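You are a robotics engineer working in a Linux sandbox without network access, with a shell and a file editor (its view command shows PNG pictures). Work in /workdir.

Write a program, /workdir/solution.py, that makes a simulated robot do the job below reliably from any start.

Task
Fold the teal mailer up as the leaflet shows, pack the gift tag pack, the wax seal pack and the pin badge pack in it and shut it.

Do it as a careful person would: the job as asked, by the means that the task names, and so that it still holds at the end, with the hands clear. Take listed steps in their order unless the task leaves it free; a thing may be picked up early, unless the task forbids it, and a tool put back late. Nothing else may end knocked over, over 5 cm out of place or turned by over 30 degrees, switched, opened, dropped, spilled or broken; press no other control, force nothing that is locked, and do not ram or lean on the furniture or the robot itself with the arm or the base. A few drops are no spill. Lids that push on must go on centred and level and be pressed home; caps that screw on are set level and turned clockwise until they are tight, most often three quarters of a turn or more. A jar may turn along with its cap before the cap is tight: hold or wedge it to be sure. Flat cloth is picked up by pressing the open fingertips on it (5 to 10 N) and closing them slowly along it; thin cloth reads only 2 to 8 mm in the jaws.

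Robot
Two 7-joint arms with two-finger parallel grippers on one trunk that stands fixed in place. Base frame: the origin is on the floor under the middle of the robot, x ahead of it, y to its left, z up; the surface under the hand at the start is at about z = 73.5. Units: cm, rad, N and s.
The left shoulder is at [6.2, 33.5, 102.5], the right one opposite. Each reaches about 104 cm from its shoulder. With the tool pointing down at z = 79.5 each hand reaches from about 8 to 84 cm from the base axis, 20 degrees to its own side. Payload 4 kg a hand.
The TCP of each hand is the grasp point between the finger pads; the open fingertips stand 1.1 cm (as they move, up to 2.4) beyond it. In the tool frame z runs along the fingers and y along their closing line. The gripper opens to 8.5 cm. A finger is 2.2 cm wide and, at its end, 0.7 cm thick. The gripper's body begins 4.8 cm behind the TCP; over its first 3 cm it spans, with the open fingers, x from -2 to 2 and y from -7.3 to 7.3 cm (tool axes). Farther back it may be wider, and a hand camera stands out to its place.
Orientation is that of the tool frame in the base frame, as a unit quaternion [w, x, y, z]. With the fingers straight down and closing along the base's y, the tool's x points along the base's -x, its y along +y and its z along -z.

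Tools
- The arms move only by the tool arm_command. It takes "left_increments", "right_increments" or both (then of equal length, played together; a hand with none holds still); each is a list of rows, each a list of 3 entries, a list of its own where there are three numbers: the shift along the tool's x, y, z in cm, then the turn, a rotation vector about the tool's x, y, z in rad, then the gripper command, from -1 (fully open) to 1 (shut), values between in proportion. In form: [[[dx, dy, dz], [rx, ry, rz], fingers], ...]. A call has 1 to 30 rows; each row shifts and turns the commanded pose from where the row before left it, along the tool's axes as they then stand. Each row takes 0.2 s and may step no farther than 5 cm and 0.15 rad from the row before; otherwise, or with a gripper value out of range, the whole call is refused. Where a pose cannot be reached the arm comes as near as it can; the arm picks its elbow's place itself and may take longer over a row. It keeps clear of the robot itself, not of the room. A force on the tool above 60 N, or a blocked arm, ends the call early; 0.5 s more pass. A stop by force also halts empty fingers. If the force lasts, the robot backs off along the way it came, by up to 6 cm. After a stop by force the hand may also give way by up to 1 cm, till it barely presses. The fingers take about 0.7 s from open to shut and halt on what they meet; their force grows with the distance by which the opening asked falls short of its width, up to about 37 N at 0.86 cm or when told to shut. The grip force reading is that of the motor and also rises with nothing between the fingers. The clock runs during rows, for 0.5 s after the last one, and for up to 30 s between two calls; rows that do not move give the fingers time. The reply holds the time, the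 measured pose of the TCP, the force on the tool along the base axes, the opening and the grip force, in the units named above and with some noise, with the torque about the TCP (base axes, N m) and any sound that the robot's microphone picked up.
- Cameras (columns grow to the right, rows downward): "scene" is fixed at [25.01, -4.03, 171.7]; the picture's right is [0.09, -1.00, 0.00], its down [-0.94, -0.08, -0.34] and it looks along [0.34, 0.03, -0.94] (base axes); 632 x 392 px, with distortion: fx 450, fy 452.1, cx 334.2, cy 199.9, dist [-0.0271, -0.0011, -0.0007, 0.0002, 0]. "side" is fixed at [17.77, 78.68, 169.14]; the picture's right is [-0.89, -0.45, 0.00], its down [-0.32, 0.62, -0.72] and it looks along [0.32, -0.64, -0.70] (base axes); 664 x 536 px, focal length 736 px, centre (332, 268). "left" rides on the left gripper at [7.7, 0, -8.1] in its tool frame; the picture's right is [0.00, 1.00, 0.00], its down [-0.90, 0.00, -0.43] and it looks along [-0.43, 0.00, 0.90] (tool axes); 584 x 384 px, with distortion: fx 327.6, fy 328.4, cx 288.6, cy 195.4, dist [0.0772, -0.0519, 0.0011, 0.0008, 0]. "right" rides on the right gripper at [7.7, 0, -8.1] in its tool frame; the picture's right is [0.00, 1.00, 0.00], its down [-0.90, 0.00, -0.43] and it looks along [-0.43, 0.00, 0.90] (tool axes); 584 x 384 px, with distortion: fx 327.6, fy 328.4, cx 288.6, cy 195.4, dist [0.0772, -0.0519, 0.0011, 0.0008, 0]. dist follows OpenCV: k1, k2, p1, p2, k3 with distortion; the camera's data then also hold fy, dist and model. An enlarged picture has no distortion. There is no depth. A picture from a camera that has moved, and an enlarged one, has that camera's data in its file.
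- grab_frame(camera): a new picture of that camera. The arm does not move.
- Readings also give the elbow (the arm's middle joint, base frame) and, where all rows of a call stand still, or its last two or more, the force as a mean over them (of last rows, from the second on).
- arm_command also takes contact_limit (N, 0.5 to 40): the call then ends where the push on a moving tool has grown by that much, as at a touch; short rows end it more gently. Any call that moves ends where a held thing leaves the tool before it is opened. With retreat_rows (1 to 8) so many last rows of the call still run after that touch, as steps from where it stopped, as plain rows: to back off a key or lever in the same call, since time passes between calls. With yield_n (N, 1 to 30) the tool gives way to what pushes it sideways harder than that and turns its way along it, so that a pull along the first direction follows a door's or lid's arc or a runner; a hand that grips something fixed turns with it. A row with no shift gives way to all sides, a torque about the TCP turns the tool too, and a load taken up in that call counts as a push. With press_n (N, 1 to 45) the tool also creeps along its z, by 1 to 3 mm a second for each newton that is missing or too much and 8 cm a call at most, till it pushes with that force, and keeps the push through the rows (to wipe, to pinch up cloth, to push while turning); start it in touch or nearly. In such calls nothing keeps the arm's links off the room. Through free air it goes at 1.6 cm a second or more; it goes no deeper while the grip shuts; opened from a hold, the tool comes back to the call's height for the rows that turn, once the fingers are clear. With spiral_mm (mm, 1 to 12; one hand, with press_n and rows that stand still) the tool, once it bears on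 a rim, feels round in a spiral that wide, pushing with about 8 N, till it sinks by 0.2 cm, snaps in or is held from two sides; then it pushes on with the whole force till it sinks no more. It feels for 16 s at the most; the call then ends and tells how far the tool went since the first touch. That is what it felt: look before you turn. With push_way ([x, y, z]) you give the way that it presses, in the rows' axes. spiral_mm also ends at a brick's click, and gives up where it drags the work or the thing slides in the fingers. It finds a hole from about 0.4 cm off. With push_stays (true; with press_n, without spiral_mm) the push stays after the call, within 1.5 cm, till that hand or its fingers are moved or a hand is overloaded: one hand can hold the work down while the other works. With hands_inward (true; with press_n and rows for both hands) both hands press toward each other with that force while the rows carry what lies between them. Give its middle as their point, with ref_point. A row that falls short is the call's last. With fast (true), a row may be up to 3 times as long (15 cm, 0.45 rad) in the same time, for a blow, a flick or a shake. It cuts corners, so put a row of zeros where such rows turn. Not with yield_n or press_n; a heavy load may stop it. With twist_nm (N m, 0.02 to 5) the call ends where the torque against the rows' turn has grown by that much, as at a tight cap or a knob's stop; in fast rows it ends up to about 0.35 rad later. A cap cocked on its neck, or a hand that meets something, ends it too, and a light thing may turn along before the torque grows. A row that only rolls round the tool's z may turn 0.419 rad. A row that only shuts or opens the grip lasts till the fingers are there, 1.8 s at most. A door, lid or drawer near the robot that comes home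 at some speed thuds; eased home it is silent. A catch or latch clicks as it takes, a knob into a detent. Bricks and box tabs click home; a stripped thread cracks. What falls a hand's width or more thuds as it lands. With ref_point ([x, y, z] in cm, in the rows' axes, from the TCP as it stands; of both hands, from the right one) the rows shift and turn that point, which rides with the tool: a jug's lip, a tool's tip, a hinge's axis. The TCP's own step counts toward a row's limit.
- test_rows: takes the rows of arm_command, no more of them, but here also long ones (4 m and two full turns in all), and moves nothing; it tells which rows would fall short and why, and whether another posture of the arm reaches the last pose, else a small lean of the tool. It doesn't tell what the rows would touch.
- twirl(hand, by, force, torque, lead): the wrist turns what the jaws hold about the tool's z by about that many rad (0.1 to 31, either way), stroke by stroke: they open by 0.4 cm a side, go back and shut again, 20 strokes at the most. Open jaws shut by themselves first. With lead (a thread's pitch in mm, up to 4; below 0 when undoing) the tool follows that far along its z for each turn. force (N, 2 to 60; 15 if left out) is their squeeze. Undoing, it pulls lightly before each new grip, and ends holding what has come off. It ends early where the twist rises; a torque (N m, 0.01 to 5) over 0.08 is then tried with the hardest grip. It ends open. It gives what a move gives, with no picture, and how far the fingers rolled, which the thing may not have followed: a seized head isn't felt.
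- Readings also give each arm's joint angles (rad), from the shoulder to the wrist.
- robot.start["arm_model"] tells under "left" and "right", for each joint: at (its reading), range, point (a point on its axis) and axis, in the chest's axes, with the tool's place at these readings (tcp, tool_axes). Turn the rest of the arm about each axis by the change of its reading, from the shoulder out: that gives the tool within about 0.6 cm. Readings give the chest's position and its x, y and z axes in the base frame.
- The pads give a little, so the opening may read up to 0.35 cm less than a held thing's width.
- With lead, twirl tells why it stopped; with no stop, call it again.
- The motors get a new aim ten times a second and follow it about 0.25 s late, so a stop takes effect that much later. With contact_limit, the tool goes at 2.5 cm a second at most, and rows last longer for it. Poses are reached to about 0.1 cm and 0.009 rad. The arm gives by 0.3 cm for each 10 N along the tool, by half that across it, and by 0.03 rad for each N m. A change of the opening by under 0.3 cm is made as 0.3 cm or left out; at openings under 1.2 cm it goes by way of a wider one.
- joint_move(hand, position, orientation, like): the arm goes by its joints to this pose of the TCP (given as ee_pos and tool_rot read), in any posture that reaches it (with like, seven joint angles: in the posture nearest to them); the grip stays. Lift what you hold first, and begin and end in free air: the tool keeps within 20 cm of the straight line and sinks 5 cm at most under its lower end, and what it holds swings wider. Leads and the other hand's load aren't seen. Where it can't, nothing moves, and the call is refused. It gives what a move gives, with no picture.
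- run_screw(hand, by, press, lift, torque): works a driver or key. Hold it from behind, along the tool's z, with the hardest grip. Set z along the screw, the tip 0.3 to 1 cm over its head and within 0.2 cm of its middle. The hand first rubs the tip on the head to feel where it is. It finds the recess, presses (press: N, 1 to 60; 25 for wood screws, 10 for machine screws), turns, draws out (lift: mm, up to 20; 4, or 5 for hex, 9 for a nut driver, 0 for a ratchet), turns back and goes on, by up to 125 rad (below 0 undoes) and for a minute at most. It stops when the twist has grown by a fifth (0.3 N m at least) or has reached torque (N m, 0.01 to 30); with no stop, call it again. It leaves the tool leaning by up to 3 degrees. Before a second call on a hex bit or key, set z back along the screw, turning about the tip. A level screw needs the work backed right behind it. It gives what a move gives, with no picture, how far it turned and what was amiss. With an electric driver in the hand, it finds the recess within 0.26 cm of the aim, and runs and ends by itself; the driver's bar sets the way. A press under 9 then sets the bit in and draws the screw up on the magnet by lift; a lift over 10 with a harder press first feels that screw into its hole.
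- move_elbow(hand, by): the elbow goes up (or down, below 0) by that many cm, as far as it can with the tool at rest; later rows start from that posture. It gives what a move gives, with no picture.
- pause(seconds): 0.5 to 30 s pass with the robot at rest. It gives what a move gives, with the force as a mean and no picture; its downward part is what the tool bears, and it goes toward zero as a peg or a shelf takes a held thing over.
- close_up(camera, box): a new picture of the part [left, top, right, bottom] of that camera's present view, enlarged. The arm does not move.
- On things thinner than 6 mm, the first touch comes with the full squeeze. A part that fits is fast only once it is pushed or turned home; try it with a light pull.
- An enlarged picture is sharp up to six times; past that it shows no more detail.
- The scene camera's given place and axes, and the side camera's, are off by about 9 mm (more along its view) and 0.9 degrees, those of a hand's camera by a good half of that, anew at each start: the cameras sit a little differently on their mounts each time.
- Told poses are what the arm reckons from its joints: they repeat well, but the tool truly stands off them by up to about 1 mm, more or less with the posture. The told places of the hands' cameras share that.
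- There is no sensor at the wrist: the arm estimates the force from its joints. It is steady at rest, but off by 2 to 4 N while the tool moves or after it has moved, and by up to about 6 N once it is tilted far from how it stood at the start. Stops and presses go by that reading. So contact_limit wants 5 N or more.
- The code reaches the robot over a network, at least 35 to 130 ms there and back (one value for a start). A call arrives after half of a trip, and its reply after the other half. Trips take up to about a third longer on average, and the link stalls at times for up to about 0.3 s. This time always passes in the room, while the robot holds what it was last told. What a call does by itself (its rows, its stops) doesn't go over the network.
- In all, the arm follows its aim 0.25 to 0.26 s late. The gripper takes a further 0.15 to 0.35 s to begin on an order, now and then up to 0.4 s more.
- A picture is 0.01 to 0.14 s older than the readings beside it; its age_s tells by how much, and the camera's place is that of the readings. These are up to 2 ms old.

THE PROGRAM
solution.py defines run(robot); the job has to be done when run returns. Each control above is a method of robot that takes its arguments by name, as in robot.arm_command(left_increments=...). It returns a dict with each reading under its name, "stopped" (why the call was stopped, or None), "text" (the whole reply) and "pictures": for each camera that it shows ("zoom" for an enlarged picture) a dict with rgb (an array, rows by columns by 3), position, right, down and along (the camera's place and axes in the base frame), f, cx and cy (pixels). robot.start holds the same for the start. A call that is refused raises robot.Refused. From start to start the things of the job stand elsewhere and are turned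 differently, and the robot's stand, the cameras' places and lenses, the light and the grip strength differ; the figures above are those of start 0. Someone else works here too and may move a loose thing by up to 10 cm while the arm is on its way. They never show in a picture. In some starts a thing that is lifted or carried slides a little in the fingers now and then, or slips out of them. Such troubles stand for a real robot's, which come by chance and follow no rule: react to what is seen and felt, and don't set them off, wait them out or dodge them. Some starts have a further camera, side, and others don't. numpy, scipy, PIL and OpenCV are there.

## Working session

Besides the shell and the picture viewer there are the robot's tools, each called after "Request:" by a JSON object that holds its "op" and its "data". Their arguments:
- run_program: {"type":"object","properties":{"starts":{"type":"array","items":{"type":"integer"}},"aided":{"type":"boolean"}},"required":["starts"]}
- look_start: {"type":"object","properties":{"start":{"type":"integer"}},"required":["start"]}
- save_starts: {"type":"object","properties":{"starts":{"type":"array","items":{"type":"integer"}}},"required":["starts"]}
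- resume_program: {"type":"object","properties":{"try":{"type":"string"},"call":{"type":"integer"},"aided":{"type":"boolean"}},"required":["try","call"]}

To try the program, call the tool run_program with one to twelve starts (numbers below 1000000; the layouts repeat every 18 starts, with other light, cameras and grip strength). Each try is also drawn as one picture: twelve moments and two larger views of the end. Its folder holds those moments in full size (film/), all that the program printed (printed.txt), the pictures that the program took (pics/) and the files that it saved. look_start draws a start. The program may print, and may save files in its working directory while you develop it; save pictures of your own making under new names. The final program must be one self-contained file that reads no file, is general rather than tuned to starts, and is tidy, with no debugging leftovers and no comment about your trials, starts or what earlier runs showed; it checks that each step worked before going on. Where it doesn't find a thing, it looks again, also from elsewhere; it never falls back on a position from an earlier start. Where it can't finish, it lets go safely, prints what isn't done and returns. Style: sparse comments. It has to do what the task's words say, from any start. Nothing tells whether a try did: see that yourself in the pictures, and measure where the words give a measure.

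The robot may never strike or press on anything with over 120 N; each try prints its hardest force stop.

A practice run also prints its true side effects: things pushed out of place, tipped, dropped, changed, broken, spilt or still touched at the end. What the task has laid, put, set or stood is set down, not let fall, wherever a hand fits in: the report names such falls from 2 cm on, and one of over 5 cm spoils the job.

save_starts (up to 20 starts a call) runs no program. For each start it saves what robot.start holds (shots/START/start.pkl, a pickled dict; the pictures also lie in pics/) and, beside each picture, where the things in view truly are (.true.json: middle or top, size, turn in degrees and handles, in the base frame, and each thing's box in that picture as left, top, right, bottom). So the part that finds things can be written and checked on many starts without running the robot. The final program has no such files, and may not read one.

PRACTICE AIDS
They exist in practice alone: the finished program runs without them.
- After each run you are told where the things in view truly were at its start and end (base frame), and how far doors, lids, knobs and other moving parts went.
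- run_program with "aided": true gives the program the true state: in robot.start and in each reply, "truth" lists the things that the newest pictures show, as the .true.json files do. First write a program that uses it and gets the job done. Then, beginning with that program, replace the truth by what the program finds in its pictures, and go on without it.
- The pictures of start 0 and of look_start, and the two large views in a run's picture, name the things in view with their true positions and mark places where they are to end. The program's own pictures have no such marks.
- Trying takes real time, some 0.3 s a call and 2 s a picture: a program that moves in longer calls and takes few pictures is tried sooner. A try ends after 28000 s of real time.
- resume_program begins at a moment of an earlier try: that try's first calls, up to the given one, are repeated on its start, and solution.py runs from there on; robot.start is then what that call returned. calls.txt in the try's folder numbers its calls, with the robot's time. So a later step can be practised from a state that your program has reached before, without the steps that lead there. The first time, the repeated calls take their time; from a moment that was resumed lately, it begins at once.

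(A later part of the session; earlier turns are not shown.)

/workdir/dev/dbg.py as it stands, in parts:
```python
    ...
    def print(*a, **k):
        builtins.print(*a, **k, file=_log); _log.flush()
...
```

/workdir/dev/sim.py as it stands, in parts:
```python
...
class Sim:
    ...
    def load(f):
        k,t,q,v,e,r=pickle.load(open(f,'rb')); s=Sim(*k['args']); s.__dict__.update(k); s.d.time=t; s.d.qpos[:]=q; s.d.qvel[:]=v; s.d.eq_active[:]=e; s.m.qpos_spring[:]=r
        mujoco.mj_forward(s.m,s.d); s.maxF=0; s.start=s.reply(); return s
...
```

```bash
cd /workdir; cat dev/sim.py dev/loc.py dev/rect.py dev/arm.py; cat S C mont.py
```

```text
"""My own stand-in for the robot and the mailer, for designing motions."""
import numpy as np, mujoco, cv2, copy, pickle
from scipy.spatial.transform import Rotation as Rot
A=np.array
Z0=73.5
def mir(p): return [(x,-y) for x,y in p]
def fx(p): return [(-x,y) for x,y in p]
EAR=[(6.22,9.0),(6.22,14.0),(6.6,14.4),(10.4,14.4),(11.7,12.0),(11.92,9.0)]
WING=[(12.4,8.2),(12.45,9.0),(12.85,10.0),(13.55,11.0),(14.7,12.0),(16.15,13.0),(17.1,13.55),(20.85,13.55),(22.8,8.2)]
def rect(x0,x1,y0,y1): return [(x0,y0),(x1,y0),(x1,y1),(x0,y1)]
PAN={'base':(None,None,None,[rect(-5.9,5.9,-9.33,9.33)],0)}
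PAN['front wall']=('base',(-5.9,0),(0,1,0),[rect(-12.12,-5.9,-9,9)],18)
PAN['back wall']=('base',(5.9,0),(0,-1,0),[rect(5.9,12.21,-9,9)],18)
PAN['lid']=('back wall',(12.21,0),(0,-1,0),[rect(12.21,23.5,-8.2,8.2)],16.4)
t=[(23.5,7.72),(26.8,7.72),(28,7.4),(28.8,6.6),(29.1,5.4)]
PAN['tuck flap']=('lid',(23.5,0),(0,-1,0),[t+mir(t)[::-1]],15.4)
for n,s in(('left',1),('right',-1)):
    m=(lambda p:p) if s>0 else mir
    ax=(s,0,0)
    PAN[n+' front ear']=('front wall',(-9.12,9*s),ax,[m(fx(EAR))],5.7)
    PAN[n+' back ear']=('back wall',(9.12,9*s),ax,[m(EAR)],5.7)
    PAN[n+' lid wing']=('lid',(17.77,8.2*s),ax,[m(WING)],10.4)
    PAN[n+' outer wall']=('base',(0,9.33*s),ax,[m([(-5.85,9.33),(-6,10),(-6,15.62),(6,15.62),(6,10),(5.85,9.33)])],11.8)
    PAN[n+' wall top']=(n+' outer wall',(0,15.62*s),ax,[m(rect(-5.58,5.58,15.62,16.31))],11.2)
    PAN[n+' inner wall']=(n+' wall top',(0,16.31*s),ax,[m([(-5.55,16.31),(-5.28,22.27),(5.28,22.27),(5.55,16.31)])],11.2)
PACKS={'gift tag pack':(8.8,5.2),'wax seal pack':(7,4.8),'pin badge pack':(7.8,4.4)}
def V(a): return ' '.join(f'{x/100:.6f}' for x in np.ravel(a))
def build(box,packs,mu_f,mu_c,mu_t,kk,edge):
    meshes=[]
    def mesh(pts):
        meshes.append(f'<mesh name="m{len(meshes)}" vertex="{V(pts)}"/>'); return f'm{len(meshes)-1}'
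    def body(n):
        par,piv,ax,polys,L=PAN[n]; piv=A(piv or (0,0))
        if par is None:
            s=f'<body name="{n}" pos="{V([box[0],box[1],Z0+.15])}" euler="0 0 {np.radians(box[2])}"><freejoint name="base"/>'
        else:
            pp=A(PAN[par][1] or (0,0)); k=kk*L*0.573
            s=f'<body name="{n}" pos="{V([*(piv-pp),0])}"><joint name="{n}" axis="{ax[0]} {ax[1]} 0" range="-2.0 2.97" stiffness="{k}" damping="{k*0.02}" armature="2e-5" frictionloss="{k*0.065}" solreflimit="0.004 1" solreffriction="0.004 1" solimpfriction=".999 .999 .001"/>'
        for p in polys:
            q=A(p)-piv; pts=[(x,y,z) for x,y in q for z in(-.15,.15)]
            s+=f'<geom type="mesh" mesh="{mesh(pts)}" density="170" friction="{mu_c}" rgba=".25 .6 .58 1"/>'
        if 'inner' in n:
            sg=1 if 'left' in n else -1
            s+=f'<site name="{n}" pos="{V([0,sg*6.1,0])}"/>'
            for x in(-3,3): s+=f'<geom type="box" pos="{V([x,sg*6.03,0])}" size="{V([1.05,.09,.15])}" density="170" friction="{mu_c}" rgba="1 1 1 1"/>'
        if par is None:
            for nn,sg in(('left',1),('right',-1)): s+=f'<site name="{nn} slot" pos="{V([0,sg*8.64,.19])}"/>'
        for c in PAN:
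            if PAN[c][0]==n: s+=body(c)
        return s+'</body>'
    def hand(h):
        G='class="g"'
        s=f'<body name="{h}" pos="0 {1 if h=="left" else -1} 2" gravcomp="1"><freejoint name="{h}"/><inertial pos="0 0 0" mass="2" diaginertia=".02 .02 .02"/>'
        s+=f'<geom {G} type="mesh" mesh="{mesh([(x,y*k,z) for x in(-1.25,1.25) for k in(1,-1) for y,z in((1.5,-4.9),(4.3,-8.3),(3.75,-10.5))])}"/>'
        s+=f'<geom {G} type="cylinder" pos="{V([0,0,-12.6])}" size="{V([3.75,2.6])}"/>'
        s+=f'<geom {G} type="cylinder" pos="{V([0,0,-24])}" size="{V([4.3,9])}" rgba=".8 .8 .8 1"/>'
        s+=f'<geom {G} type="box" pos="{V([5.3,0,-16.5])}" size="{V([2.2,4.6,1.8])}" rgba=".8 .8 .8 1"/>'
        s+=f'<geom {G} type="box" pos="{V([-4.3,0,-10.4])}" size="{V([1.2,1.8,2.1])}"/>'
        s+=f'<geom {G} type="box" pos="{V([8.5,0,-9.8])}" euler="0 -0.445 0" size="{V([1.8,1.8,1.7])}"/>'
        for i in(0,1):
            f=f'{h}{i}'; I='<inertial pos="0 0 0" mass=".01" diaginertia="1e-5 1e-5 1e-5"/>'
            def cap(a,b,w,r):
                d=A(b)-a; n=A([-d[1],d[0]])/np.linalg.norm(d); e=d/np.linalg.norm(d)
                P=[A(a)+r*n,A(a)-r*n,A(b)+r*n,A(b)-r*n,A(a)-.8*r*e+.5*r*n,A(a)-.8*r*e-.5*r*n,A(b)+.8*r*e+.5*r*n,A(b)+.8*r*e-.5*r*n]
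                return f'<geom {G} type="mesh" mesh="{mesh([(x,*p) for p in P for x in(-w,w)])}"/>'
            s+=f'<body euler="0 0 {i*np.pi}" gravcomp="1"><body name="{f}s" pos="{V([0,1.32,-7.77])}" gravcomp="1"><joint name="{f}s" class="f"/>{I}{cap((0,0),(3.7,4.4),1.7,.6)}'
            s+=f'<body name="{f}f" pos="{V([0,3.7,4.4])}" gravcomp="1"><joint name="{f}f" class="f"/>{I}'
            pad=[(x*k,y,z) for k in(1,-1) for y in(-.75,-.1) for x,z in((1.1,.7),(1.1,4.1),(.98,4.36),(.72,4.47))]
            s+=f'<geom {G} name="{f}pad" type="mesh" mesh="{mesh(pad)}" friction="{mu_f}" rgba=".55 .55 .55 1"/>'
            fo=[(x,y,z) for x in(-.7,.7) for y,z in((-.1,3.82),(.3,3.82),(.52,3.35),(2.35,-.4),(2.2,-1.1),(1.6,-1.2),(-.5,-.2),(-.5,.4))]
            s+=f'<geom {G} type="mesh" mesh="{mesh(fo)}"/></body></body>'
            s+=f'<body name="{f}d" pos="{V([0,3.06,-8.37])}" gravcomp="1"><joint name="{f}d" class="f"/>{I}{cap((0,0),(3.15,-.41),.5,.6)}{cap((3.15,-.41),(3.76,4.35),1.3,.55)}</body></body>'
        return s+'</body>'
    wb=body('base')+hand('left')+hand('right')
    col={'g':'.95 .5 .7','w':'.8 .15 .15','p':'.9 .8 .1'}
    for n,(x,y,a) in packs.items():
        wb+=f'<body name="{n}" pos="{V([x,y,Z0+.8])}" euler="0 0 {np.radians(a)}"><freejoint name="{n}"/><geom type="box" size="{V([PACKS[n][0]/2,PACKS[n][1]/2,.8])}" mass=".03" friction="{mu_c}" rgba="{col[n[0]]} 1"/></body>'
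    eq=''.join(f'<joint joint1="{h}{i}{k}" joint2="{h}0s" polycoef="0 {c} 0 0 0" solref=".004 1" solimp=".99 .999 .001"/>' for h in('left','right') for i,k,c in((0,'f',-1),(0,'d',1),(1,'s',1),(1,'f',-1),(1,'d',1)))
    eq+=''.join(f'<connect name="{n} latch" site1="{n} inner wall" site2="{n} slot" active="false" solref=".01 1"/>' for n in('left','right'))
    return f'''<mujoco><compiler angle="radian"/><option timestep="0.002" integrator="implicitfast" cone="elliptic" impratio="10" noslip_iterations="4"><flag multiccd="enable"/></option>
<default><geom solref="0.004 1" solimp=".98 .995 .001" contype="1" conaffinity="7"/><default class="g"><geom priority="1" friction=".6" rgba=".2 .2 .2 1" contype="2" conaffinity="1" mass="0"/></default><default class="f"><joint axis="1 0 0" armature=".002" damping=".02"/></default></default>
<asset>{''.join(meshes)}</asset><worldbody><geom name="table" type="box" pos="{edge/100+.5} 0 {Z0/100-.015}" size=".5 .8 .015" friction="{mu_t}" rgba=".87 .73 .5 1"/>{wb}</worldbody><equality>{eq}</equality></mujoco>'''
def w2q(w): return np.arctan2(3.7,4.4)-np.arcsin(np.clip((3.7-(8.54-w)/2)/5.749,-1,1))
def q2w(q): return 8.54-2*(3.7-5.749*np.sin(np.arctan2(3.7,4.4)-q))
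H=('left','right')
class Refused(Exception): pass
class Sim:
    Refused=Refused
    def __init__(s,box=(54,0,0),packs={},mu_f=1.,mu_c=.4,mu_t=.3,kk=.017,edge=30.,frac=.58,seed=0,err=0.):
        s.args=(box,packs,mu_f,mu_c,mu_t,kk,edge)
        s.m=m=mujoco.MjModel.from_xml_string(build(*s.args)); s.d=d=mujoco.MjData(m); s.frac=frac
        s.rng=np.random.default_rng(seed); s.off={h:s.rng.normal(0,err,3) for h in H}
        s.J=[n for n in PAN if PAN[n][0]]; s.ja=A([m.joint(n).qposadr[0] for n in s.J])
        s.lo=np.zeros(len(s.J)); s.peak=np.zeros(len(s.J))
        s.cmd={};s.aim={};s.w={};s.wa={};s.F={};s.stay={h:None for h in H}; s.hist=[]; s.maxF=0; s.frames=[]; s.every=None; s.sounds=[]; s.trace=[]
        for h,y in(('left',20),('right',-25)):
            s.cmd[h]=[A([50.,y,103]),np.diag([-1.,1,-1])]; s.aim[h]=copy.deepcopy(s.cmd[h]); s.w[h]=s.wa[h]=8.5; s.F[h]=np.zeros(3)
            a=m.joint(h).qposadr[0]; d.qpos[a:a+7]=[*s.cmd[h][0]/100,0,0,1,0]
        s.wq={h:[8.5]*12 for h in H}
        s.ix={h:(m.body(h).id,m.joint(h).qposadr[0],m.joint(h).dofadr[0],m.joint(h+'0s').qposadr[0],m.joint(h+'0s').dofadr[0]) for h in H}
        mujoco.mj_forward(m,d); s.tick(5); s.start=s.reply()
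    def pose(s,h):
        b=s.ix[h][0]; return s.d.xpos[b]*100-s.off[h],s.d.xmat[b].reshape(3,3).copy()
    def tick(s,n=1):
        m,d=s.m,s.d
        for _ in range(n):   # 20 ms
            tq={}
            for h in H:
                c,a=s.cmd[h],s.aim[h]
                if s.stay[h]: s.creep(h,*s.stay[h])
                a[0]=a[0]+(c[0]-a[0])*.14; a[1]=a[1]@Rot.from_rotvec(Rot.from_matrix(a[1].T@c[1]).as_rotvec()*.14).as_matrix()
                s.wq[h].append(s.w[h]); w=s.wq[h].pop(0); s.wa[h]+=np.clip(w-s.wa[h],-.25,.25)
                q=np.zeros(4); mujoco.mju_mat2Quat(q,a[1].ravel()); tq[h]=((a[0]+s.off[h])/100,q,w2q(s.wa[h]-(.3 if s.wa[h]<.05 else 0)),np.clip(q2w(d.qpos[s.ix[h][3]])-w,0,.86))
            e=np.zeros(3)
            for k in range(10):
                for h in H:
                    b,qa,da,ga,gd=s.ix[h]; p,q,g,short=tq[h]
                    dp=p-d.qpos[qa:qa+3]; z=s.aim[h][1][:,2]
                    F=5500*dp-2200*z*(z@dp); d.qfrc_applied[da:da+3]=F-170*d.qvel[da:da+3]
                    mujoco.mju_subQuat(e,q,d.qpos[qa+3:qa+7]); d.qfrc_applied[da+3:da+6]=33*e-1.4*d.qvel[da+3:da+6]
                    lim=(18+22*short)*.11
                    d.qfrc_applied[gd]=min(max(200*(g-d.qpos[ga])-1.5*d.qvel[gd],-lim),lim)
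                mujoco.mj_step(m,d)
            mujoco.mj_rnePostConstraint(m,d)
            for h in H:
                b=s.ix[h][0]; f=d.cfrc_ext[b:b+9,3:].sum(0); s.F[h]+=(f-s.F[h])*.3; s.maxF=max(s.maxF,np.linalg.norm(s.F[h]))
            q=d.qpos[s.ja]; r=m.qpos_spring[s.ja]; y=np.radians(14.5)
            s.peak=np.maximum(s.peak,q)
            s.lo=np.minimum(s.lo,q); up=s.frac*(q-y); r=np.where(q-r>y,np.maximum(r,np.minimum(up,q-y)),r)
            top=s.frac*np.maximum(s.peak-y,0); r=np.where(r-q>y,np.minimum(r,np.maximum(top-s.frac*(top-q-y),q+y)),r)
            m.qpos_spring[s.ja]=r
            for n in H:
                i=m.equality(n+' latch').id
                if not d.eq_active[i]:
                    v=d.body('base').xmat.reshape(3,3).T@(d.site(n+' inner wall').xpos-d.site(n+' slot').xpos)*100
                    if abs(v[1])<.15 and v[2]<.1: d.eq_active[i]=1; s.sounds.append('click, click')
            if s.every and d.time>=s.nxt: s.nxt=d.time+s.every; s.frames.append((d.time,d.qpos.copy()))
            if round(d.time*50)%10==0: s.trace.append((d.time,{h:(*s.pose(h),s.width(h)) for h in H}))
    def film(s,every): s.every=every; s.nxt=0; s.frames=[]
    def creep(s,h,n,way):
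        s.cmd[h][0]=s.cmd[h][0]+way*np.clip((n+s.F[h]@way)*.15,-2,2)*.02
    def width(s,h): return q2w(s.d.qpos[s.ix[h][3]])
    def ang(s): return {n:round(float(np.degrees(s.d.qpos[a])),1) for n,a in zip(s.J,s.ja)}
    def truth(s):
        out=[]
        for n in ['base']+list(s.args[1]):
            b=s.d.body(n); M=b.xmat.reshape(3,3); yaw=np.degrees(np.arctan2(M[1,0],M[0,0]))
            out.append(dict(name='teal mailer' if n=='base' else n,centre=np.round(b.xpos*100,1).tolist(),yaw=round(yaw-(90 if n=='base' else 0),0),tilt=round(np.degrees(np.arccos(min(M[2,2],1)))),size=PACKS.get(n)))
        for n,a in s.ang().items(): out.append(dict(name='teal mailer '+n,now=a,pivot=np.round(s.d.body(n).xpos*100,1).tolist()))
        return out
    def reply(s,stopped=None):
        r=dict(stopped=stopped,t=round(s.d.time,1),pictures={},truth=s.truth(),text=' '.join(s.sounds),heard=' '.join(s.sounds)); s.sounds=[]
        for h in H:
            p,M=s.pose(h); q=Rot.from_matrix(M).as_quat()
            r.update({h+'_ee_pos':np.round(p,2).tolist(),h+'_tool_rot':[q[3],*q[:3]],h+'_force':np.round(s.F[h],1).tolist(),h+'_width':round(max(s.width(h),0),2),h+'_gripper_force':0})
        return r
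    def arm_command(s,left_increments=None,right_increments=None,contact_limit=None,press_n=None,push_stays=False,push_way=None,**k):
        R={h:r for h,r in zip(H,(left_increments,right_increments)) if r}; n=len(next(iter(R.values())))
        assert n<=30 and all(len(r)==n for r in R.values())
        for h,rows in R.items():
            s.stay[h]=None
            for r in rows:
                if np.linalg.norm(r[0])>5.001 or (np.linalg.norm(r[1])>.1501 and (np.hypot(*r[1][:2])>1e-4 or abs(r[1][2])>.419)): raise Refused(f'row too long {r}')
        F0={h:s.F[h].copy() for h in R}; way={h:s.cmd[h][1]@A(push_way or [0,0,1.]) for h in R}; stop=None
        for i in range(n):
            N=10 if not contact_limit else int(max(10,max(np.linalg.norm(R[h][i][0]) for h in R)/2.5*50))
            st={h:(s.cmd[h][1]@A(R[h][i][0])/N,Rot.from_rotvec(A(R[h][i][1])/N).as_matrix()) for h in R}
            for h in R: s.w[h]=(1-R[h][i][2])*4.25
            for j in range(N):
                for h in R:
                    s.cmd[h]=[s.cmd[h][0]+st[h][0],s.cmd[h][1]@st[h][1]]
                    if press_n: s.creep(h,press_n,way[h])
                s.tick()
                for h in R:
                    if np.linalg.norm(s.F[h])>60: stop='force above 60 N'
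                    if contact_limit and np.linalg.norm(s.F[h]-F0[h])>contact_limit: stop='the force on the tool changed by as much as was asked'
                if stop: break
            if stop:
                for h in R: s.cmd[h]=list(s.pose(h))
                break
        if press_n and not stop:
            for h in R: s.stay[h]=(press_n,way[h])
        s.tick(25)
        if not push_stays:
            for h in R: s.stay[h]=None
        r=s.reply(stop); s.tick(4); return r
    def joint_move(s,hand,position,orientation,like=None):
        p0,M0=s.cmd[hand]; q=orientation; M=Rot.from_quat([*q[1:],q[0]]).as_matrix(); rv=Rot.from_matrix(M0.T@M).as_rotvec(); s.stay[hand]=None
        for f in np.linspace(0,1,100): s.cmd[hand]=[p0+(A(position)-p0)*f,M0@Rot.from_rotvec(rv*f).as_matrix()]; s.tick()
        s.tick(25); return s.reply()
    def pause(s,seconds): s.tick(int(seconds*50)); return s.reply()
    def grab_frame(s,camera): return dict(pictures={camera:dict(rgb=np.zeros((4,4,3),'u1'))},truth=s.truth())
    def close_up(s,camera,box): return s.grab_frame('zoom')
    def arms(s,t0=0):
        from arm import Arm
        ar=s.__dict__.setdefault('_ar',{h:Arm(h) for h in H}); worst={h:[0,0,9,0,0] for h in H}; dmin=(99,0)
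        for t,P in s.trace:
            L={}
            for h in H:
                e,a,w,J=ar[h].to(*P[h][:2]); q=ar[h].q; W=worst[h]; L[h]=J[3],J[5],P[h][0]-P[h][1][:,2]*8
                if t<t0: continue
                if e+a/5>W[0]: W[0:2]=e+a/5,t
                W[2]=min(W[2],q[5]); W[3]=max(W[3],abs(q[6])); W[4]=max(W[4],q[3])
            f=np.linspace(0,1,8)[:,None]; X={h:np.vstack([L[h][i]+f*(L[h][i+1]-L[h][i]) for i in(0,1)]) for h in H}
            if t>=t0: dmin=min(dmin,(np.linalg.norm(X['left'][:,None]-X['right'],axis=2).min(),t))
        s.trace=[]
        return ' '.join(f'{h[0]}: short {w[0]:.1f}@{w[1]:.1f} q6min {w[2]:.2f} q7max {w[3]:.2f} q4max {w[4]:.2f};' for h,w in worst.items())+f' arm gap {dmin[0]:.1f}@{dmin[1]:.1f}'
    def save(s,f):
        d=s.d; pickle.dump(({k:v for k,v in s.__dict__.items() if k not in('m','d','frames')},d.time,d.qpos.copy(),d.qvel.copy(),d.eq_active.copy(),s.m.qpos_spring.copy()),open(f,'wb'))
    @staticmethod
    def load(f):
        k,t,q,v,e,r=pickle.load(open(f,'rb')); s=Sim(*k['args']); s.__dict__.update(k); s.d.time=t; s.d.qpos[:]=q; s.d.qvel[:]=v; s.d.eq_active[:]=e; s.m.qpos_spring[:]=r
        mujoco.mj_forward(s.m,s.d); s.maxF=0; s.start=s.reply(); return s
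    def faces(s):
        if hasattr(s,'_fc'): return s._fc
        from scipy.spatial import ConvexHull
        m=s.m; out=[]
        for g in range(1,m.ngeom):
            z=m.geom_size[g]
            if m.geom_type[g]==7: i=m.geom_dataid[g]; v=m.mesh_vert[m.mesh_vertadr[i]:m.mesh_vertadr[i]+m.mesh_vertnum[i]].astype(float)
            elif m.geom_type[g]==6: v=A([(a,b,c) for a in(-1,1) for b in(-1,1) for c in(-1,1)])*z
            else: v=A([(z[0]*np.cos(a),z[0]*np.sin(a),c*z[1]) for a in np.arange(12)*np.pi/6 for c in(-1,1)])
            h=ConvexHull(v); fs=[]
            for e in np.unique(np.round(h.equations,4),axis=0):
                P=v[abs(v@e[:3]+e[3])<1.2e-4]
                if len(P)>2: fs.append((e[:3],P))
            out.append((g,fs))
        s._fc=out; return out
    def render(s,eye,at,f=700,size=(400,300),qpos=None,up=(0,0,1)):
        m=s.m; d=s.d
        if qpos is not None: d=mujoco.MjData(m); d.qpos[:]=qpos; mujoco.mj_kinematics(m,d)
        eye=A(eye,float); z=A(at)-eye; z/=np.linalg.norm(z); x=np.cross(z,up); x/=np.linalg.norm(x); C=A([x,np.cross(z,x),z]); W,Hh=size
        im=np.zeros((Hh,W,3),'u1'); im[:]=(222,190,135); zb=np.zeros((Hh,W),'f4'); L=A([-.35,.45,.82])
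        e=s.args[6]; a,b=[((A([e,y,Z0])-eye)@C.T) for y in(-30,30)]
        if min(a[2],b[2])>1: cv2.line(im,*[tuple(np.round(v[:2]/v[2]*f+(W/2,Hh/2)).astype(int).tolist()) for v in(a,b)],(90,60,30))
        for g,fs in s.faces():
            M=d.geom_xmat[g].reshape(3,3); o=d.geom_xpos[g]*100
            for n,P in fs:
                nw=M@n; Q=(P@M.T*100+o-eye)@C.T; nc=C@nw; k=nc@Q[0]
                if k>=0 or Q[:,2].min()<1: continue
                uv=Q[:,:2]/Q[:,2:]*f+(W/2,Hh/2); a=np.maximum(np.floor(uv.min(0)).astype(int),0); b=np.minimum(np.ceil(uv.max(0)).astype(int)+1,size)
                if (b<=a).any(): continue
                mk=np.zeros((b[1]-a[1],b[0]-a[0]),'u1'); hull=cv2.convexHull(np.round((uv-a)*16).astype('i4'))
                cv2.fillConvexPoly(mk,hull,2,8,4); cv2.polylines(mk,[hull],True,1,1,8,4)
                iz=(nc[0]*(np.arange(a[0],b[0])-W/2)[None]/f+nc[1]*(np.arange(a[1],b[1])-Hh/2)[:,None]/f+nc[2])/k
                iz=np.clip(iz,1/Q[:,2].max(),1/Q[:,2].min()); Zb=zb[a[1]:b[1],a[0]:b[0]]; w=(mk>0)&(iz>Zb); Zb[w]=iz[w]
                c=m.geom_rgba[g,:3]*255*(.72+.38*(nw@L)); im[a[1]:b[1],a[0]:b[0]][w]=np.clip(c[None]*np.where(mk[w]==1,.65,1)[:,None],0,255)
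        return im
    def sheet(s,name,views=((-45,-25,35),),n=12,cols=4,t0=0,t1=1e9,f=620,at=(0,0,6),size=(400,300)):
        fr=[x for x in s.frames if t0<=x[0]<=t1]; fr=[fr[i] for i in np.unique(np.linspace(0,len(fr)-1,n).astype(int))]; ims=[]
        b=s.args[0]; M=Rot.from_euler('z',b[2],degrees=True).as_matrix(); o=A([b[0],b[1],Z0])
        for t,q in fr:
            for v in views:
                im=s.render(o+M@(A(v)+at),o+M@A(at),f,size,q); cv2.putText(im,f'{t:.1f}',(3,14),0,.5,(200,0,0)); ims.append(im)
        while len(ims)%cols: ims.append(ims[0]*0)
        cv2.imwrite(name,np.vstack([np.hstack(ims[i:i+cols]) for i in range(0,len(ims),cols)])[...,::-1])
    def touches(s,t0,t1,hand=None):
        m=s.m; d=mujoco.MjData(m); last=None
        for t,q in s.frames:
            if not t0<=t<=t1: continue
            d.qpos[:]=q; mujoco.mj_kinematics(m,d); mujoco.mj_collision(m,d); S=set()
            for c in d.contact:
                g=sorted(c.geom,key=lambda g:m.geom_contype[g]); 
                if m.geom_contype[g[1]]!=2: continue
                b=m.body(m.geom_bodyid[g[1]]); k=g[1]-b.geomadr[0]; n=b.name
                if hand and not n.startswith(hand): continue
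                part=n[0]+':'+(['palm','cyl','arm','mount','rear','cam'][k] if n in H else {'f':['pad','foll'][k%2],'s':'inner','d':'outer'}[n[-1]]+n[-2])
                S.add(part+'-'+(''.join(w[0] for w in m.body(m.geom_bodyid[g[0]]).name.split()) or 'T'))
            if S!=last: print(f'{t:.1f}',*sorted(S),end=' | '); last=S
        print()
import sys,time,os; sys.path.insert(0,'/workdir/dev'); os.chdir('/tmp')
from sim import Sim
SIM=1
def load(*fs):
    for f in fs: exec(compile(open(f'/workdir/dev/{f}.py').read(),f,'exec'),globals())
load('core','dbg')
import pickle,numpy as np,cv2,sys
A=np.array
def proj(c,P):
    d=P-A(c['position']); x=d@A(c['right']); y=d@A(c['down']); z=d@A(c['along']); x=x/z; y=y/z
    if c.get('dist') is not None:
        k1,k2,p1,p2,k3=c['dist']; r=x*x+y*y; g=1+k1*r+k2*r*r+k3*r**3
        x,y=x*g+2*p1*x*y+p2*(r+2*x*x),y*g+p1*(r+2*y*y)+2*p2*x*y
    return x*c['f']+c['cx'],y*c.get('fy',c['f'])+c['cy']
def rect(c,x0=20,x1=105,y0=-60,y1=45,s=3.1,z=73.5):
    X,Y=np.meshgrid(np.arange(x1,x0,-1/s),np.arange(y1,y0,-1/s),indexing='ij')
    u,v=proj(c,np.stack([X,Y,X*0+z],-1)); im=cv2.remap(c['rgb'],u.astype('f4'),v.astype('f4'),cv2.INTER_LINEAR)
    for x in range(30,x1,10): cv2.line(im,(0,int((x1-x)*s)),(8,int((x1-x)*s)),(255,255,0)); cv2.putText(im,str(x),(9,int((x1-x)*s)+3),0,.3,(255,255,0))
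    for y in range(-50,y1,10): cv2.line(im,(int((y1-y)*s),0),(int((y1-y)*s),8 if y else 25),(255,255,0))
    return im
if __name__=='__main__':
    ims=[]
    for i in range(18):
        s=pickle.load(open(f'shots/{i}/start.pkl','rb')); c=s['pictures']['scene']
        if i==0: print({k:v for k,v in c.items() if k!='rgb'})
        im=rect(c); cv2.putText(im,str(i),(40,30),0,.7,(255,0,0),2); ims.append(im)
    cv2.imwrite('v/m0.png',np.vstack([np.hstack(ims[i:i+6]) for i in (0,6,12)])[...,::-1])
import numpy as np,pickle
from scipy.spatial.transform import Rotation as Rot
A=np.array
_S=pickle.load(open('/workdir/shots/0/start.pkl','rb')); CH=A([0,0,102.5])
def rod(a,t):
    K=A([[0,-a[2],a[1]],[a[2],0,-a[0]],[-a[1],a[0],0]]); return np.eye(3)+np.sin(t)*K+(1-np.cos(t))*K@K
class Arm:
    def __init__(s,h):
        m=_S['arm_model'][h]; s.h=h; s.at=A(m['at']); s.rg=A(m['range']); s.P=A(m['point'])+CH; s.ax=A(m['axis']); s.ax/=np.linalg.norm(s.ax,axis=1)[:,None]
        s.tcp=A(m['tcp'])+CH; s.M=Rot.from_matrix(A(m['tool_axes']).T).as_matrix(); s.q=s.at.copy()
    def fk(s,q):
        R=np.eye(3); t=np.zeros(3); P=[];X=[]
        for i in range(7):
            P.append(R@s.P[i]+t); X.append(R@s.ax[i]); r=rod(s.ax[i],q[i]-s.at[i]); t=t+R@(s.P[i]-r@s.P[i]); R=R@r
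        return R@s.tcp+t,R@s.M,A(P),A(X)
    def ik(s,p,M,q=None,n=30,null=1.):
        q=(s.q if q is None else q).copy(); mid=s.rg.mean(1); hw=(s.rg[:,1]-s.rg[:,0])/2
        for it in range(n):
            c,R,P,X=s.fk(q); e=np.r_[(p-c)/20,Rot.from_matrix(M@R.T).as_rotvec()]
            J=np.vstack([np.cross(X,c-P).T/20,X.T]); Ji=J.T@np.linalg.inv(J@J.T+1e-3*np.eye(6))
            u=(q-mid)/hw; g=-np.sign(u)*np.maximum(abs(u)-.75,0)*2
            ge=np.cross(X,P[3]-P)[:,2]*(np.arange(7)<3)/150
            N=np.eye(7)-np.linalg.pinv(J)@J
            dq=Ji@e+(N@(g+ge)*.3*null if it<n-3 else 0); q=np.clip(q+dq*min(1,.3/abs(dq).max()),s.rg[:,0],s.rg[:,1])
        c,R,P,X=s.fk(q); return q,np.linalg.norm(p-c),np.degrees(np.linalg.norm(Rot.from_matrix(M@R.T).as_rotvec())),P
    def to(s,p,M,step=4):
        c,R,_,_=s.fk(s.q); rv=Rot.from_matrix(R.T@M).as_rotvec(); k=int(max(np.linalg.norm(p-c)/step,np.linalg.norm(rv)/.15))+1; worst=0
        for j in range(1,k+1):
            s.q,e,a,P=s.ik(c+(p-c)*j/k,R@Rot.from_rotvec(rv*j/k).as_matrix(),n=8); worst=max(worst,e)
        return e,a,worst,P
if __name__=='__main__':
    np.set_printoptions(precision=2,suppress=True)
    exec(open('/workdir/dev/lib0.py').read().split('import builtins')[0]); exec(open('/workdir/dev/e.py').read())
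    a=Arm('left'); print(a.fk(A([-0.119, 1.023, -0.695, 1.604, 0.307, 0.541, 2.646]))[0],a.to(A([55.07,5.7,75.96]),mat([0.001, 0.009, 0.976, -0.216]))[:3],a.q)
    a=Arm('right'); print(a.to(A([54.63, -9.99, 79.08]),DOWN)[:3],a.q,'real [0.045, 0.962, -0.737, 1.473, 0.716, 0.993, 2.15]')
    for bx,by in((43,0),(48,-8),(54.5,0),(54.5,-8),(54.5,5)):
        B=Box(bx,by,0); a=Arm('left'); p,M,_=side(B,'back',1,80,6.3,6,30,0); a.to(p+[0,5,15],DOWN); a.to(p+[0,5,15],rx(-60)@DOWN); a.to(p+[0,5,15],M)
        for th in(80,40,130):
            e,an,w,P=a.to(*side(B,'back',1,th,6.3,6,30,0)[:2]); print(bx,by,th,f'{e:.1f} {an:.1f} {w:.1f}',a.q,'el',P[3].round(),'wr',P[5].round())
#!/bin/bash
# S run start [width]: compact log
sed -E 's/ q\[[^]]*\]//g; s/, 73\.[678]\]/]/; s/ t0 / /; s/ +/ /g; s/\. / /g; s/\.\]/]/g; /joints allow/d' /workdir/runs/$1_start$2/log.txt | cut -c1-${3:-150}
#!/bin/bash
sed -E 's/ q\[[^]]*\]//g; s/, 73\.[678]\]/]/; s/ t0 / /; s/ +/ /g; s/\. / /g; s/\.\]/]/g; /joints allow/d' | sed -E "s/ ($1)=-?[0-9]+//g" | cut -c1-${2:-200}
import sys
from PIL import Image, ImageDraw
# usage: mont.py out cols width files...
out,cols,w=sys.argv[1],int(sys.argv[2]),int(sys.argv[3])
fs=sys.argv[4:]
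ims=[]
for f in fs:
    im=Image.open(f.rstrip('@')).convert('RGB')
    if f.endswith('@'): im=im.rotate(180)
    im=im.resize((w,int(im.height*w/im.width)),Image.LANCZOS)
    ImageDraw.Draw(im).text((3,3),f.split('/')[-1],fill=(255,255,0),stroke_width=1,stroke_fill=(0,0,0))
    ims.append(im)
h=max(i.height for i in ims)
W=Image.new('RGB',(w*cols,h*((len(ims)+cols-1)//cols)))
for i,im in enumerate(ims): W.paste(im,((i%cols)*w,(i//cols)*h))
W.save(out)
```

```bash
cd /workdir; ls runs; ls runs/021*; ls shots/0 shots/0/pics; python3 - <<'E'
import pickle,glob,numpy as np
np.set_printoptions(precision=3,suppress=True,linewidth=200)
for i in range(18):
    s=pickle.load(open(f'shots/{i}/start.pkl','rb'))
    for c,p in s['pictures'].items():
        if c in('scene',) or i<2:
            print(i,c,p['rgb'].shape,np.array(p['position']),np.array(p['along']),round(p['f'],1),p.get('model'),p.get('dist'),[k for k in p if k not in('rgb','position','right','down','along','f','cx','cy','model','dist')] if i==0 else '')
    print('   ',list(s['pictures']), s['pictures']['left']['rgb'].shape, round(s['pictures']['left']['f']), s['pictures']['left'].get('model'))
E
```

```text
002_start0
003_start0
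004_start0
005_start0
006_start0
007_start0
008_start0
009_start0
010_start0
011_start0
012_start18
012_start21
012_start28
013_start21
013_start28
014_start21
015_start3
015_start9
016_start15
016_start9
017_start8
017_start9
018_start8
018_start9
019_start9
020_start9
021_start9
calls.txt
calls_full.txt
curled1_left.pkl
curled1_left.png
curled1_right.pkl
curled1_right.png
curled1_scene.pkl
curled1_scene.png
far0.pkl
far0.png
far1.pkl
far1.png
film
film.png
held0.pkl
held0.png
held1.pkl
held1.png
held2.pkl
held2.png
locked-1_left.pkl
locked-1_left.png
locked-1_right.pkl
locked-1_right.png
locked-1_scene.pkl
locked-1_scene.png
locked1_left.pkl
locked1_left.png
locked1_right.pkl
locked1_right.png
locked1_scene.pkl
locked1_scene.png
log.txt
over0.pkl
over0.png
over1.pkl
over1.png
over2.pkl
over2.png
packed0.pkl
packed0.png
packed1.pkl
packed1.png
packed2.pkl
packed2.png
pics
printed.txt
shut_left.pkl
shut_left.png
shut_right.pkl
shut_right.png
shut_scene.pkl
shut_scene.png
solution.py
tuck_left.pkl
tuck_left.png
tuck_right.pkl
tuck_right.png
tuck_scene.pkl
tuck_scene.png
wings_left.pkl
wings_left.png
wings_right.pkl
wings_right.png
wings_scene.pkl
wings_scene.png
shots/0:
pics
start.pkl

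shots/0/pics:
000_left.json
000_left.png
000_left.true.json
000_right.json
000_right.png
000_right.true.json
000_scene.json
000_scene.png
000_scene.true.json
000_side.json
000_side.png
000_side.true.json
0 scene (392, 632, 3) [ 25.01  -4.03 171.7 ] [ 0.34   0.029 -0.94 ] 450.0 radial [-0.027 -0.001 -0.001  0.     0.   ] ['fy', 'age_s']
0 right (384, 584, 3) [ 36.44 -31.75 113.16] [ 0.429 -0.001 -0.903] 327.6 radial [ 0.077 -0.052  0.001  0.001  0.   ] ['fy', 'age_s']
0 left (384, 584, 3) [ 46.22   6.79 115.55] [ 0.43   0.    -0.903] 327.6 radial [ 0.077 -0.052  0.001  0.001  0.   ] ['fy', 'age_s']
0 side (536, 664, 3) [ 17.77  78.68 169.14] [ 0.323 -0.638 -0.699] 736.3 None None ['age_s']
    ['scene', 'right', 'left', 'side'] (384, 584, 3) 328 radial
1 scene (392, 632, 3) [ 32.88   3.26 170.97] [ 0.303 -0.028 -0.952] 406.0 radial [-0.027 -0.001 -0.001  0.     0.   ] 
1 right (384, 584, 3) [ 42.19 -21.37 114.08] [ 0.431 -0.    -0.903] 327.6 radial [ 0.077 -0.052  0.001  0.001  0.   ] 
1 left (384, 584, 3) [ 44.26  15.82 108.87] [ 0.432 -0.001 -0.902] 327.6 radial [ 0.077 -0.052  0.001  0.001  0.   ] 
1 side (536, 664, 3) [ 34.16  59.97 148.09] [ 0.298 -0.593 -0.748] 613.5 None None 
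    ['scene', 'right', 'left', 'side'] (384, 584, 3) 328 radial
2 scene (392, 632, 3) [ 45.39 -30.2  173.12] [ 0.101  0.272 -0.957] 530.1 radial [-0.027 -0.001 -0.001  0.     0.   ] 
    ['scene', 'right', 'left', 'side'] (384, 584, 3) 328 radial
3 scene (392, 632, 3) [ 26.71  -8.7  171.06] [ 0.342  0.162 -0.926] 481.0 radial [-0.027 -0.001 -0.001  0.     0.   ] 
    ['scene', 'right', 'left', 'side'] (384, 584, 3) 328 radial
4 scene (392, 632, 3) [ 36.28  -7.94 175.27] [ 0.292  0.192 -0.937] 481.9 radial [-0.027 -0.001 -0.001  0.     0.   ] 
    ['scene', 'right', 'left', 'side'] (384, 584, 3) 328 radial
5 scene (392, 632, 3) [ 25.06   3.61 211.19] [ 0.242 -0.015 -0.97 ] 531.9 radial [-0.027 -0.001 -0.001  0.     0.   ] 
    ['scene', 'right', 'left', 'side'] (384, 584, 3) 328 radial
6 scene (392, 632, 3) [ 53.69 -11.89 171.06] [ 0.115  0.207 -0.972] 485.2 radial [-0.027 -0.001 -0.001  0.     0.   ] 
    ['scene', 'right', 'left', 'side'] (384, 584, 3) 328 radial
7 scene (392, 632, 3) [ 45.8  -21.55 172.15] [ 0.105  0.195 -0.975] 453.2 radial [-0.027 -0.001 -0.001  0.     0.   ] 
    ['scene', 'right', 'left', 'side'] (384, 584, 3) 328 radial
8 scene (392, 632, 3) [ 37.57  -6.5  176.67] [ 0.133  0.158 -0.978] 493.6 radial [-0.027 -0.001 -0.001  0.     0.   ] 
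    ['scene', 'right', 'left', 'side'] (384, 584, 3) 328 radial
9 scene (392, 632, 3) [ 44.39 -27.67 169.6 ] [ 0.181  0.287 -0.941] 493.4 radial [-0.027 -0.001 -0.001  0.     0.   ] 
    ['scene', 'right', 'left', 'side'] (384, 584, 3) 328 radial
10 scene (392, 632, 3) [ 33.37 -19.66 174.36] [ 0.142  0.184 -0.973] 494.6 radial [-0.027 -0.001 -0.001  0.     0.   ] 
    ['scene', 'right', 'left', 'side'] (384, 584, 3) 328 radial
11 scene (392, 632, 3) [ 36.47  -5.09 175.79] [ 0.257  0.116 -0.96 ] 489.7 radial [-0.027 -0.001 -0.001  0.     0.   ] 
    ['scene', 'right', 'left', 'side'] (384, 584, 3) 328 radial
12 scene (392, 632, 3) [ 48.51 -15.61 169.56] [ 0.242  0.146 -0.959] 427.1 radial [-0.027 -0.001 -0.001  0.     0.   ] 
    ['scene', 'right', 'left', 'side'] (384, 584, 3) 328 radial
13 scene (392, 632, 3) [ 45.58 -17.97 172.87] [ 0.138  0.23  -0.963] 474.9 radial [-0.027 -0.001 -0.001  0.     0.   ] 
    ['scene', 'right', 'left', 'side'] (384, 584, 3) 328 radial
14 scene (392, 632, 3) [ 44.61  -4.91 177.6 ] [ 0.101  0.104 -0.99 ] 508.5 radial [-0.027 -0.001 -0.001  0.     0.   ] 
    ['scene', 'right', 'left', 'side'] (384, 584, 3) 328 radial
15 scene (392, 632, 3) [ 40.1  -14.02 173.24] [ 0.075  0.216 -0.974] 402.5 radial [-0.027 -0.001 -0.001  0.     0.   ] 
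    ['scene', 'right', 'left', 'side'] (384, 584, 3) 328 radial
16 scene (392, 632, 3) [ 28.7    3.83 171.68] [ 0.321 -0.026 -0.947] 407.7 radial [-0.027 -0.001 -0.001  0.     0.   ] 
    ['scene', 'right', 'left', 'side'] (384, 584, 3) 328 radial
17 scene (392, 632, 3) [ 33.37 -13.68 168.25] [ 0.363  0.137 -0.921] 478.1 radial [-0.027 -0.001 -0.001  0.     0.   ] 
    ['scene', 'right', 'left', 'side'] (384, 584, 3) 328 radial
```

```bash
cd /workdir; python3 mont.py v/a.png 6 330 $(for i in $(seq 0 17); do echo shots/$i/pics/000_scene.png; done)
```

```text
(no output)
```

View /workdir/v/a.png

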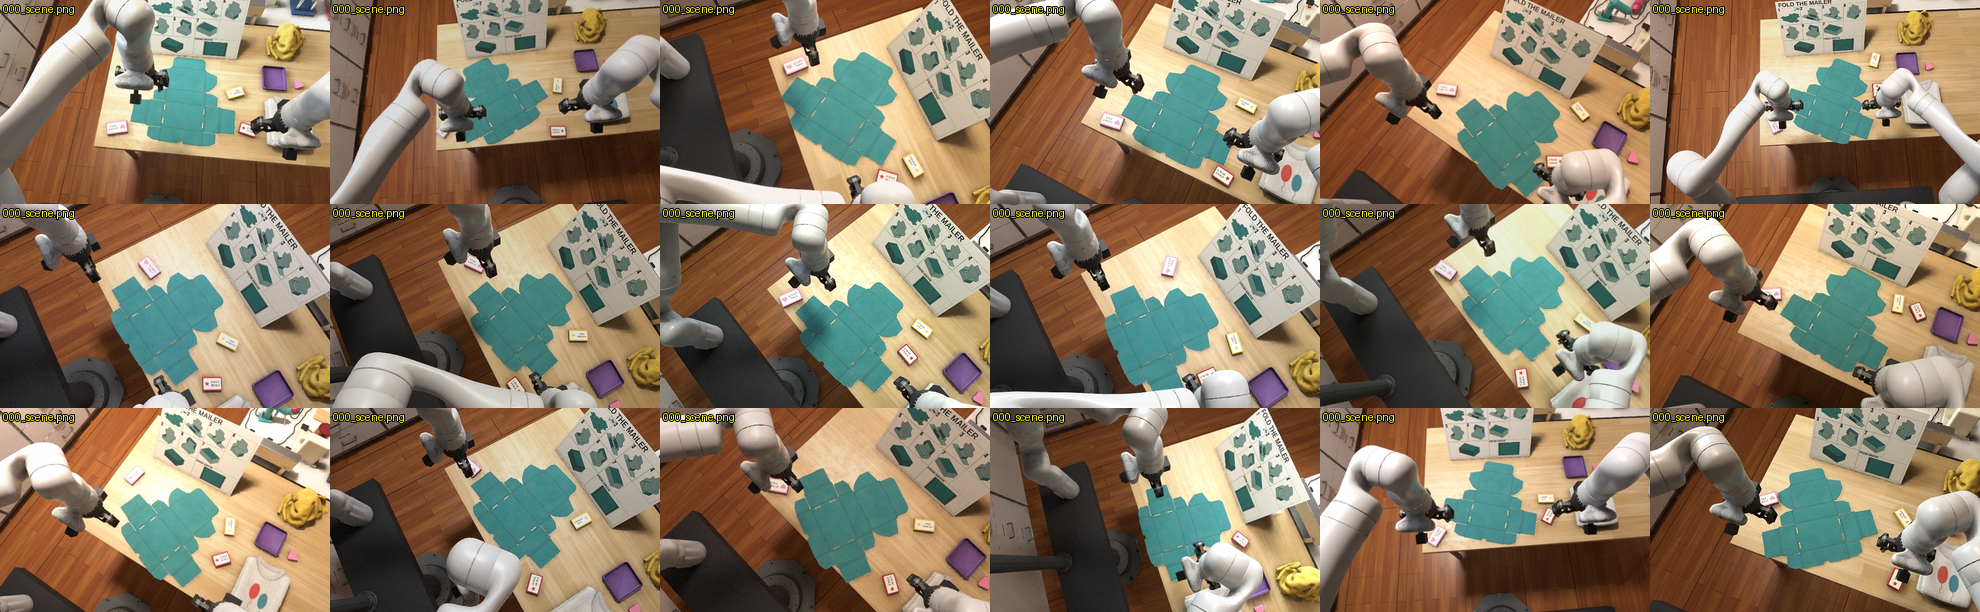

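```bash
cd /workdir; ls runs/017_start8 runs/018_start9 runs/018_start8 runs/017_start9| grep png | tr '\n' ' '; d=runs/018_start9; python3 mont.py v/a.png 6 330 $(for n in dragged lifted back front lf lb rb rf; do for c in left right scene; do echo $d/${n}_$c.png; done; done)
```

```text
back_left.png back_right.png back_scene.png dragged_left.png dragged_right.png dragged_scene.png film.png front_left.png front_right.png front_scene.png lb_left.png lb_right.png lb_scene.png lf_left.png lf_right.png lf_scene.png lifted_left.png lifted_right.png lifted_scene.png rb_left.png rb_right.png rb_scene.png ready_scene.png rf_left.png rf_right.png rf_scene.png back_left.png back_right.png back_scene.png dragged_left.png dragged_right.png dragged_scene.png film.png front_left.png front_right.png front_scene.png lb_left.png lb_right.png lb_scene.png lf_left.png lf_right.png lf_scene.png lifted_left.png lifted_right.png lifted_scene.png rb_left.png rb_right.png rb_scene.png ready_scene.png rf_left.png rf_right.png rf_scene.png back_left.png back_right.png back_scene.png curled-1_left.png curled-1_right.png curled-1_scene.png curled1_left.png curled1_right.png curled1_scene.png dragged_left.png dragged_right.png dragged_scene.png film.png front_left.png front_right.png front_scene.png lb_left.png lb_right.png lb_scene.png lf_left.png lf_right.png lf_scene.png lifted_left.png lifted_right.png lifted_scene.png locked-1_left.png locked-1_right.png locked-1_scene.png locked1_left.png locked1_right.png locked1_scene.png rb_left.png rb_right.png rb_scene.png ready_scene.png rf_left.png rf_right.png rf_scene.png slid-1_left.png slid-1_right.png slid-1_scene.png slid1_left.png slid1_right.png slid1_scene.png back_left.png back_right.png back_scene.png curled-1_left.png curled-1_right.png curled-1_scene.png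 curled1_left.png curled1_right.png curled1_scene.png dragged_left.png dragged_right.png dragged_scene.png film.png front_left.png front_right.png front_scene.png lb_left.png lb_right.png lb_scene.png lf_left.png lf_right.png lf_scene.png lifted_left.png lifted_right.png lifted_scene.png locked-1_left.png locked-1_right.png locked-1_scene.png locked1_left.png locked1_right.png locked1_scene.png rb_left.png rb_right.png rb_scene.png ready_scene.png rf_left.png rf_right.png rf_scene.png slid-1_left.png slid-1_right.png slid-1_scene.png slid1_left.png slid1_right.png slid1_scene.png 
```

View /workdir/v/a.png

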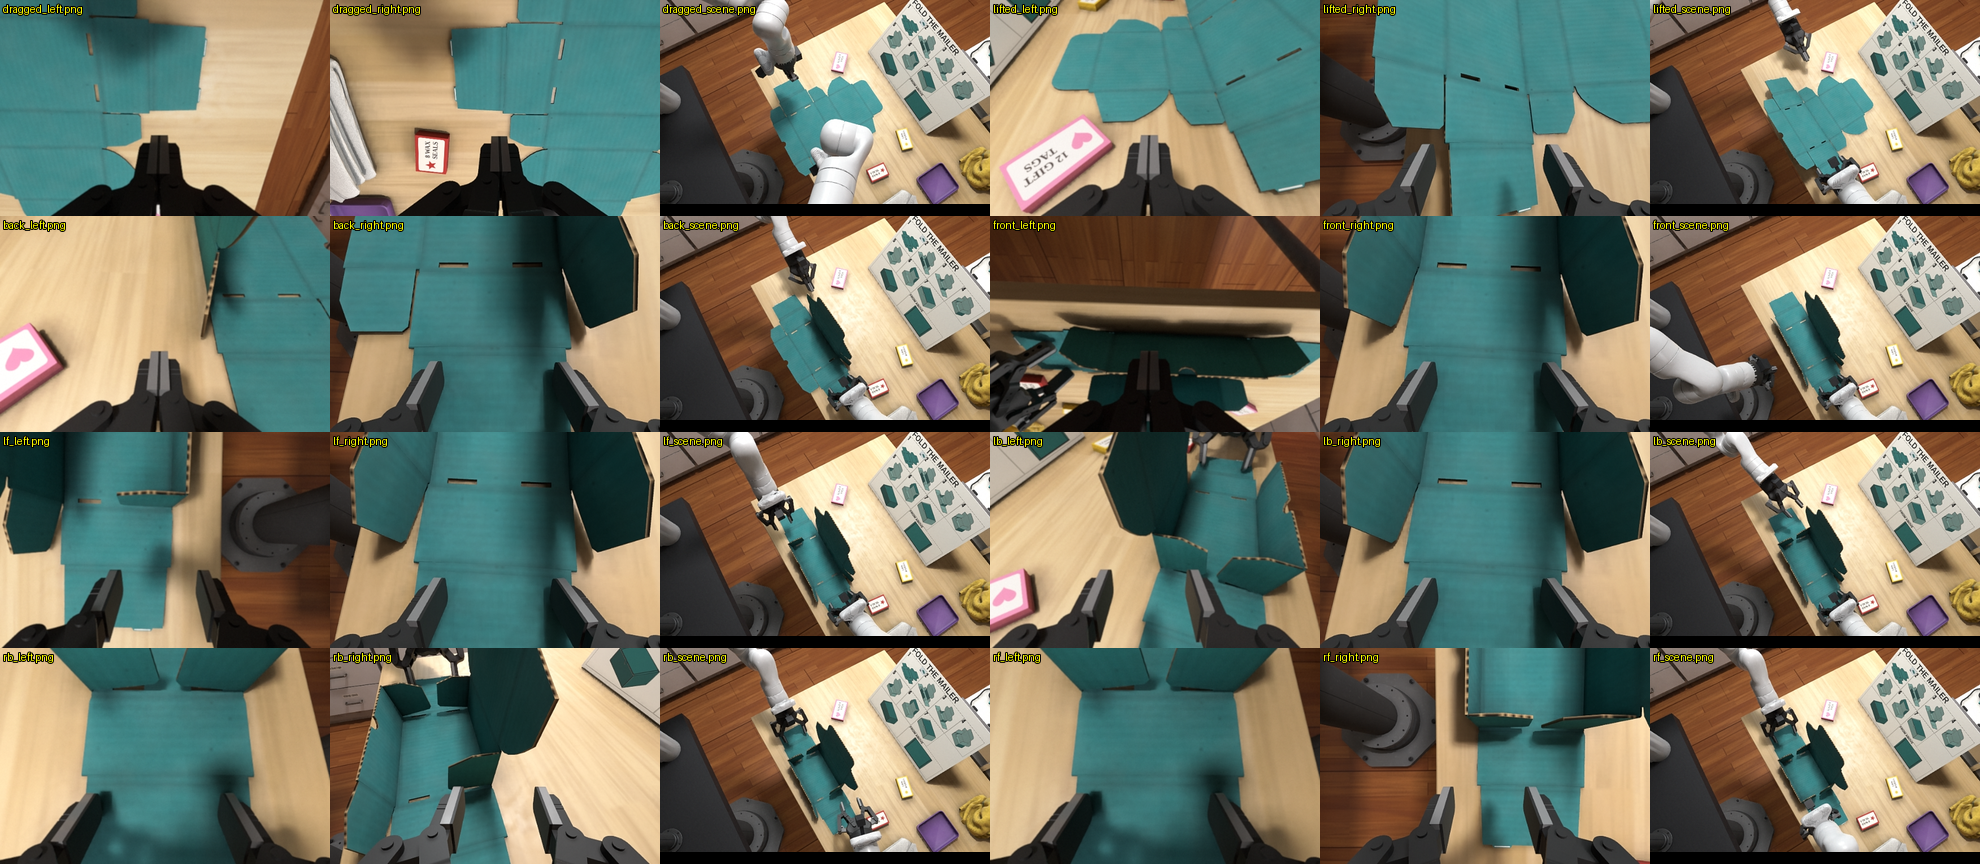

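```bash
cd /workdir; d=runs/021_start9; python3 mont.py v/a.png 6 330 $(for n in locked-1 curled1 locked1 tuck wings shut; do for c in left right scene; do echo $d/${n}_$c.png; done; done) $d/far0.png $d/over0.png $d/held0.png $d/packed0.png $d/over1.png $d/packed2.png
```

```text
(no output)
```

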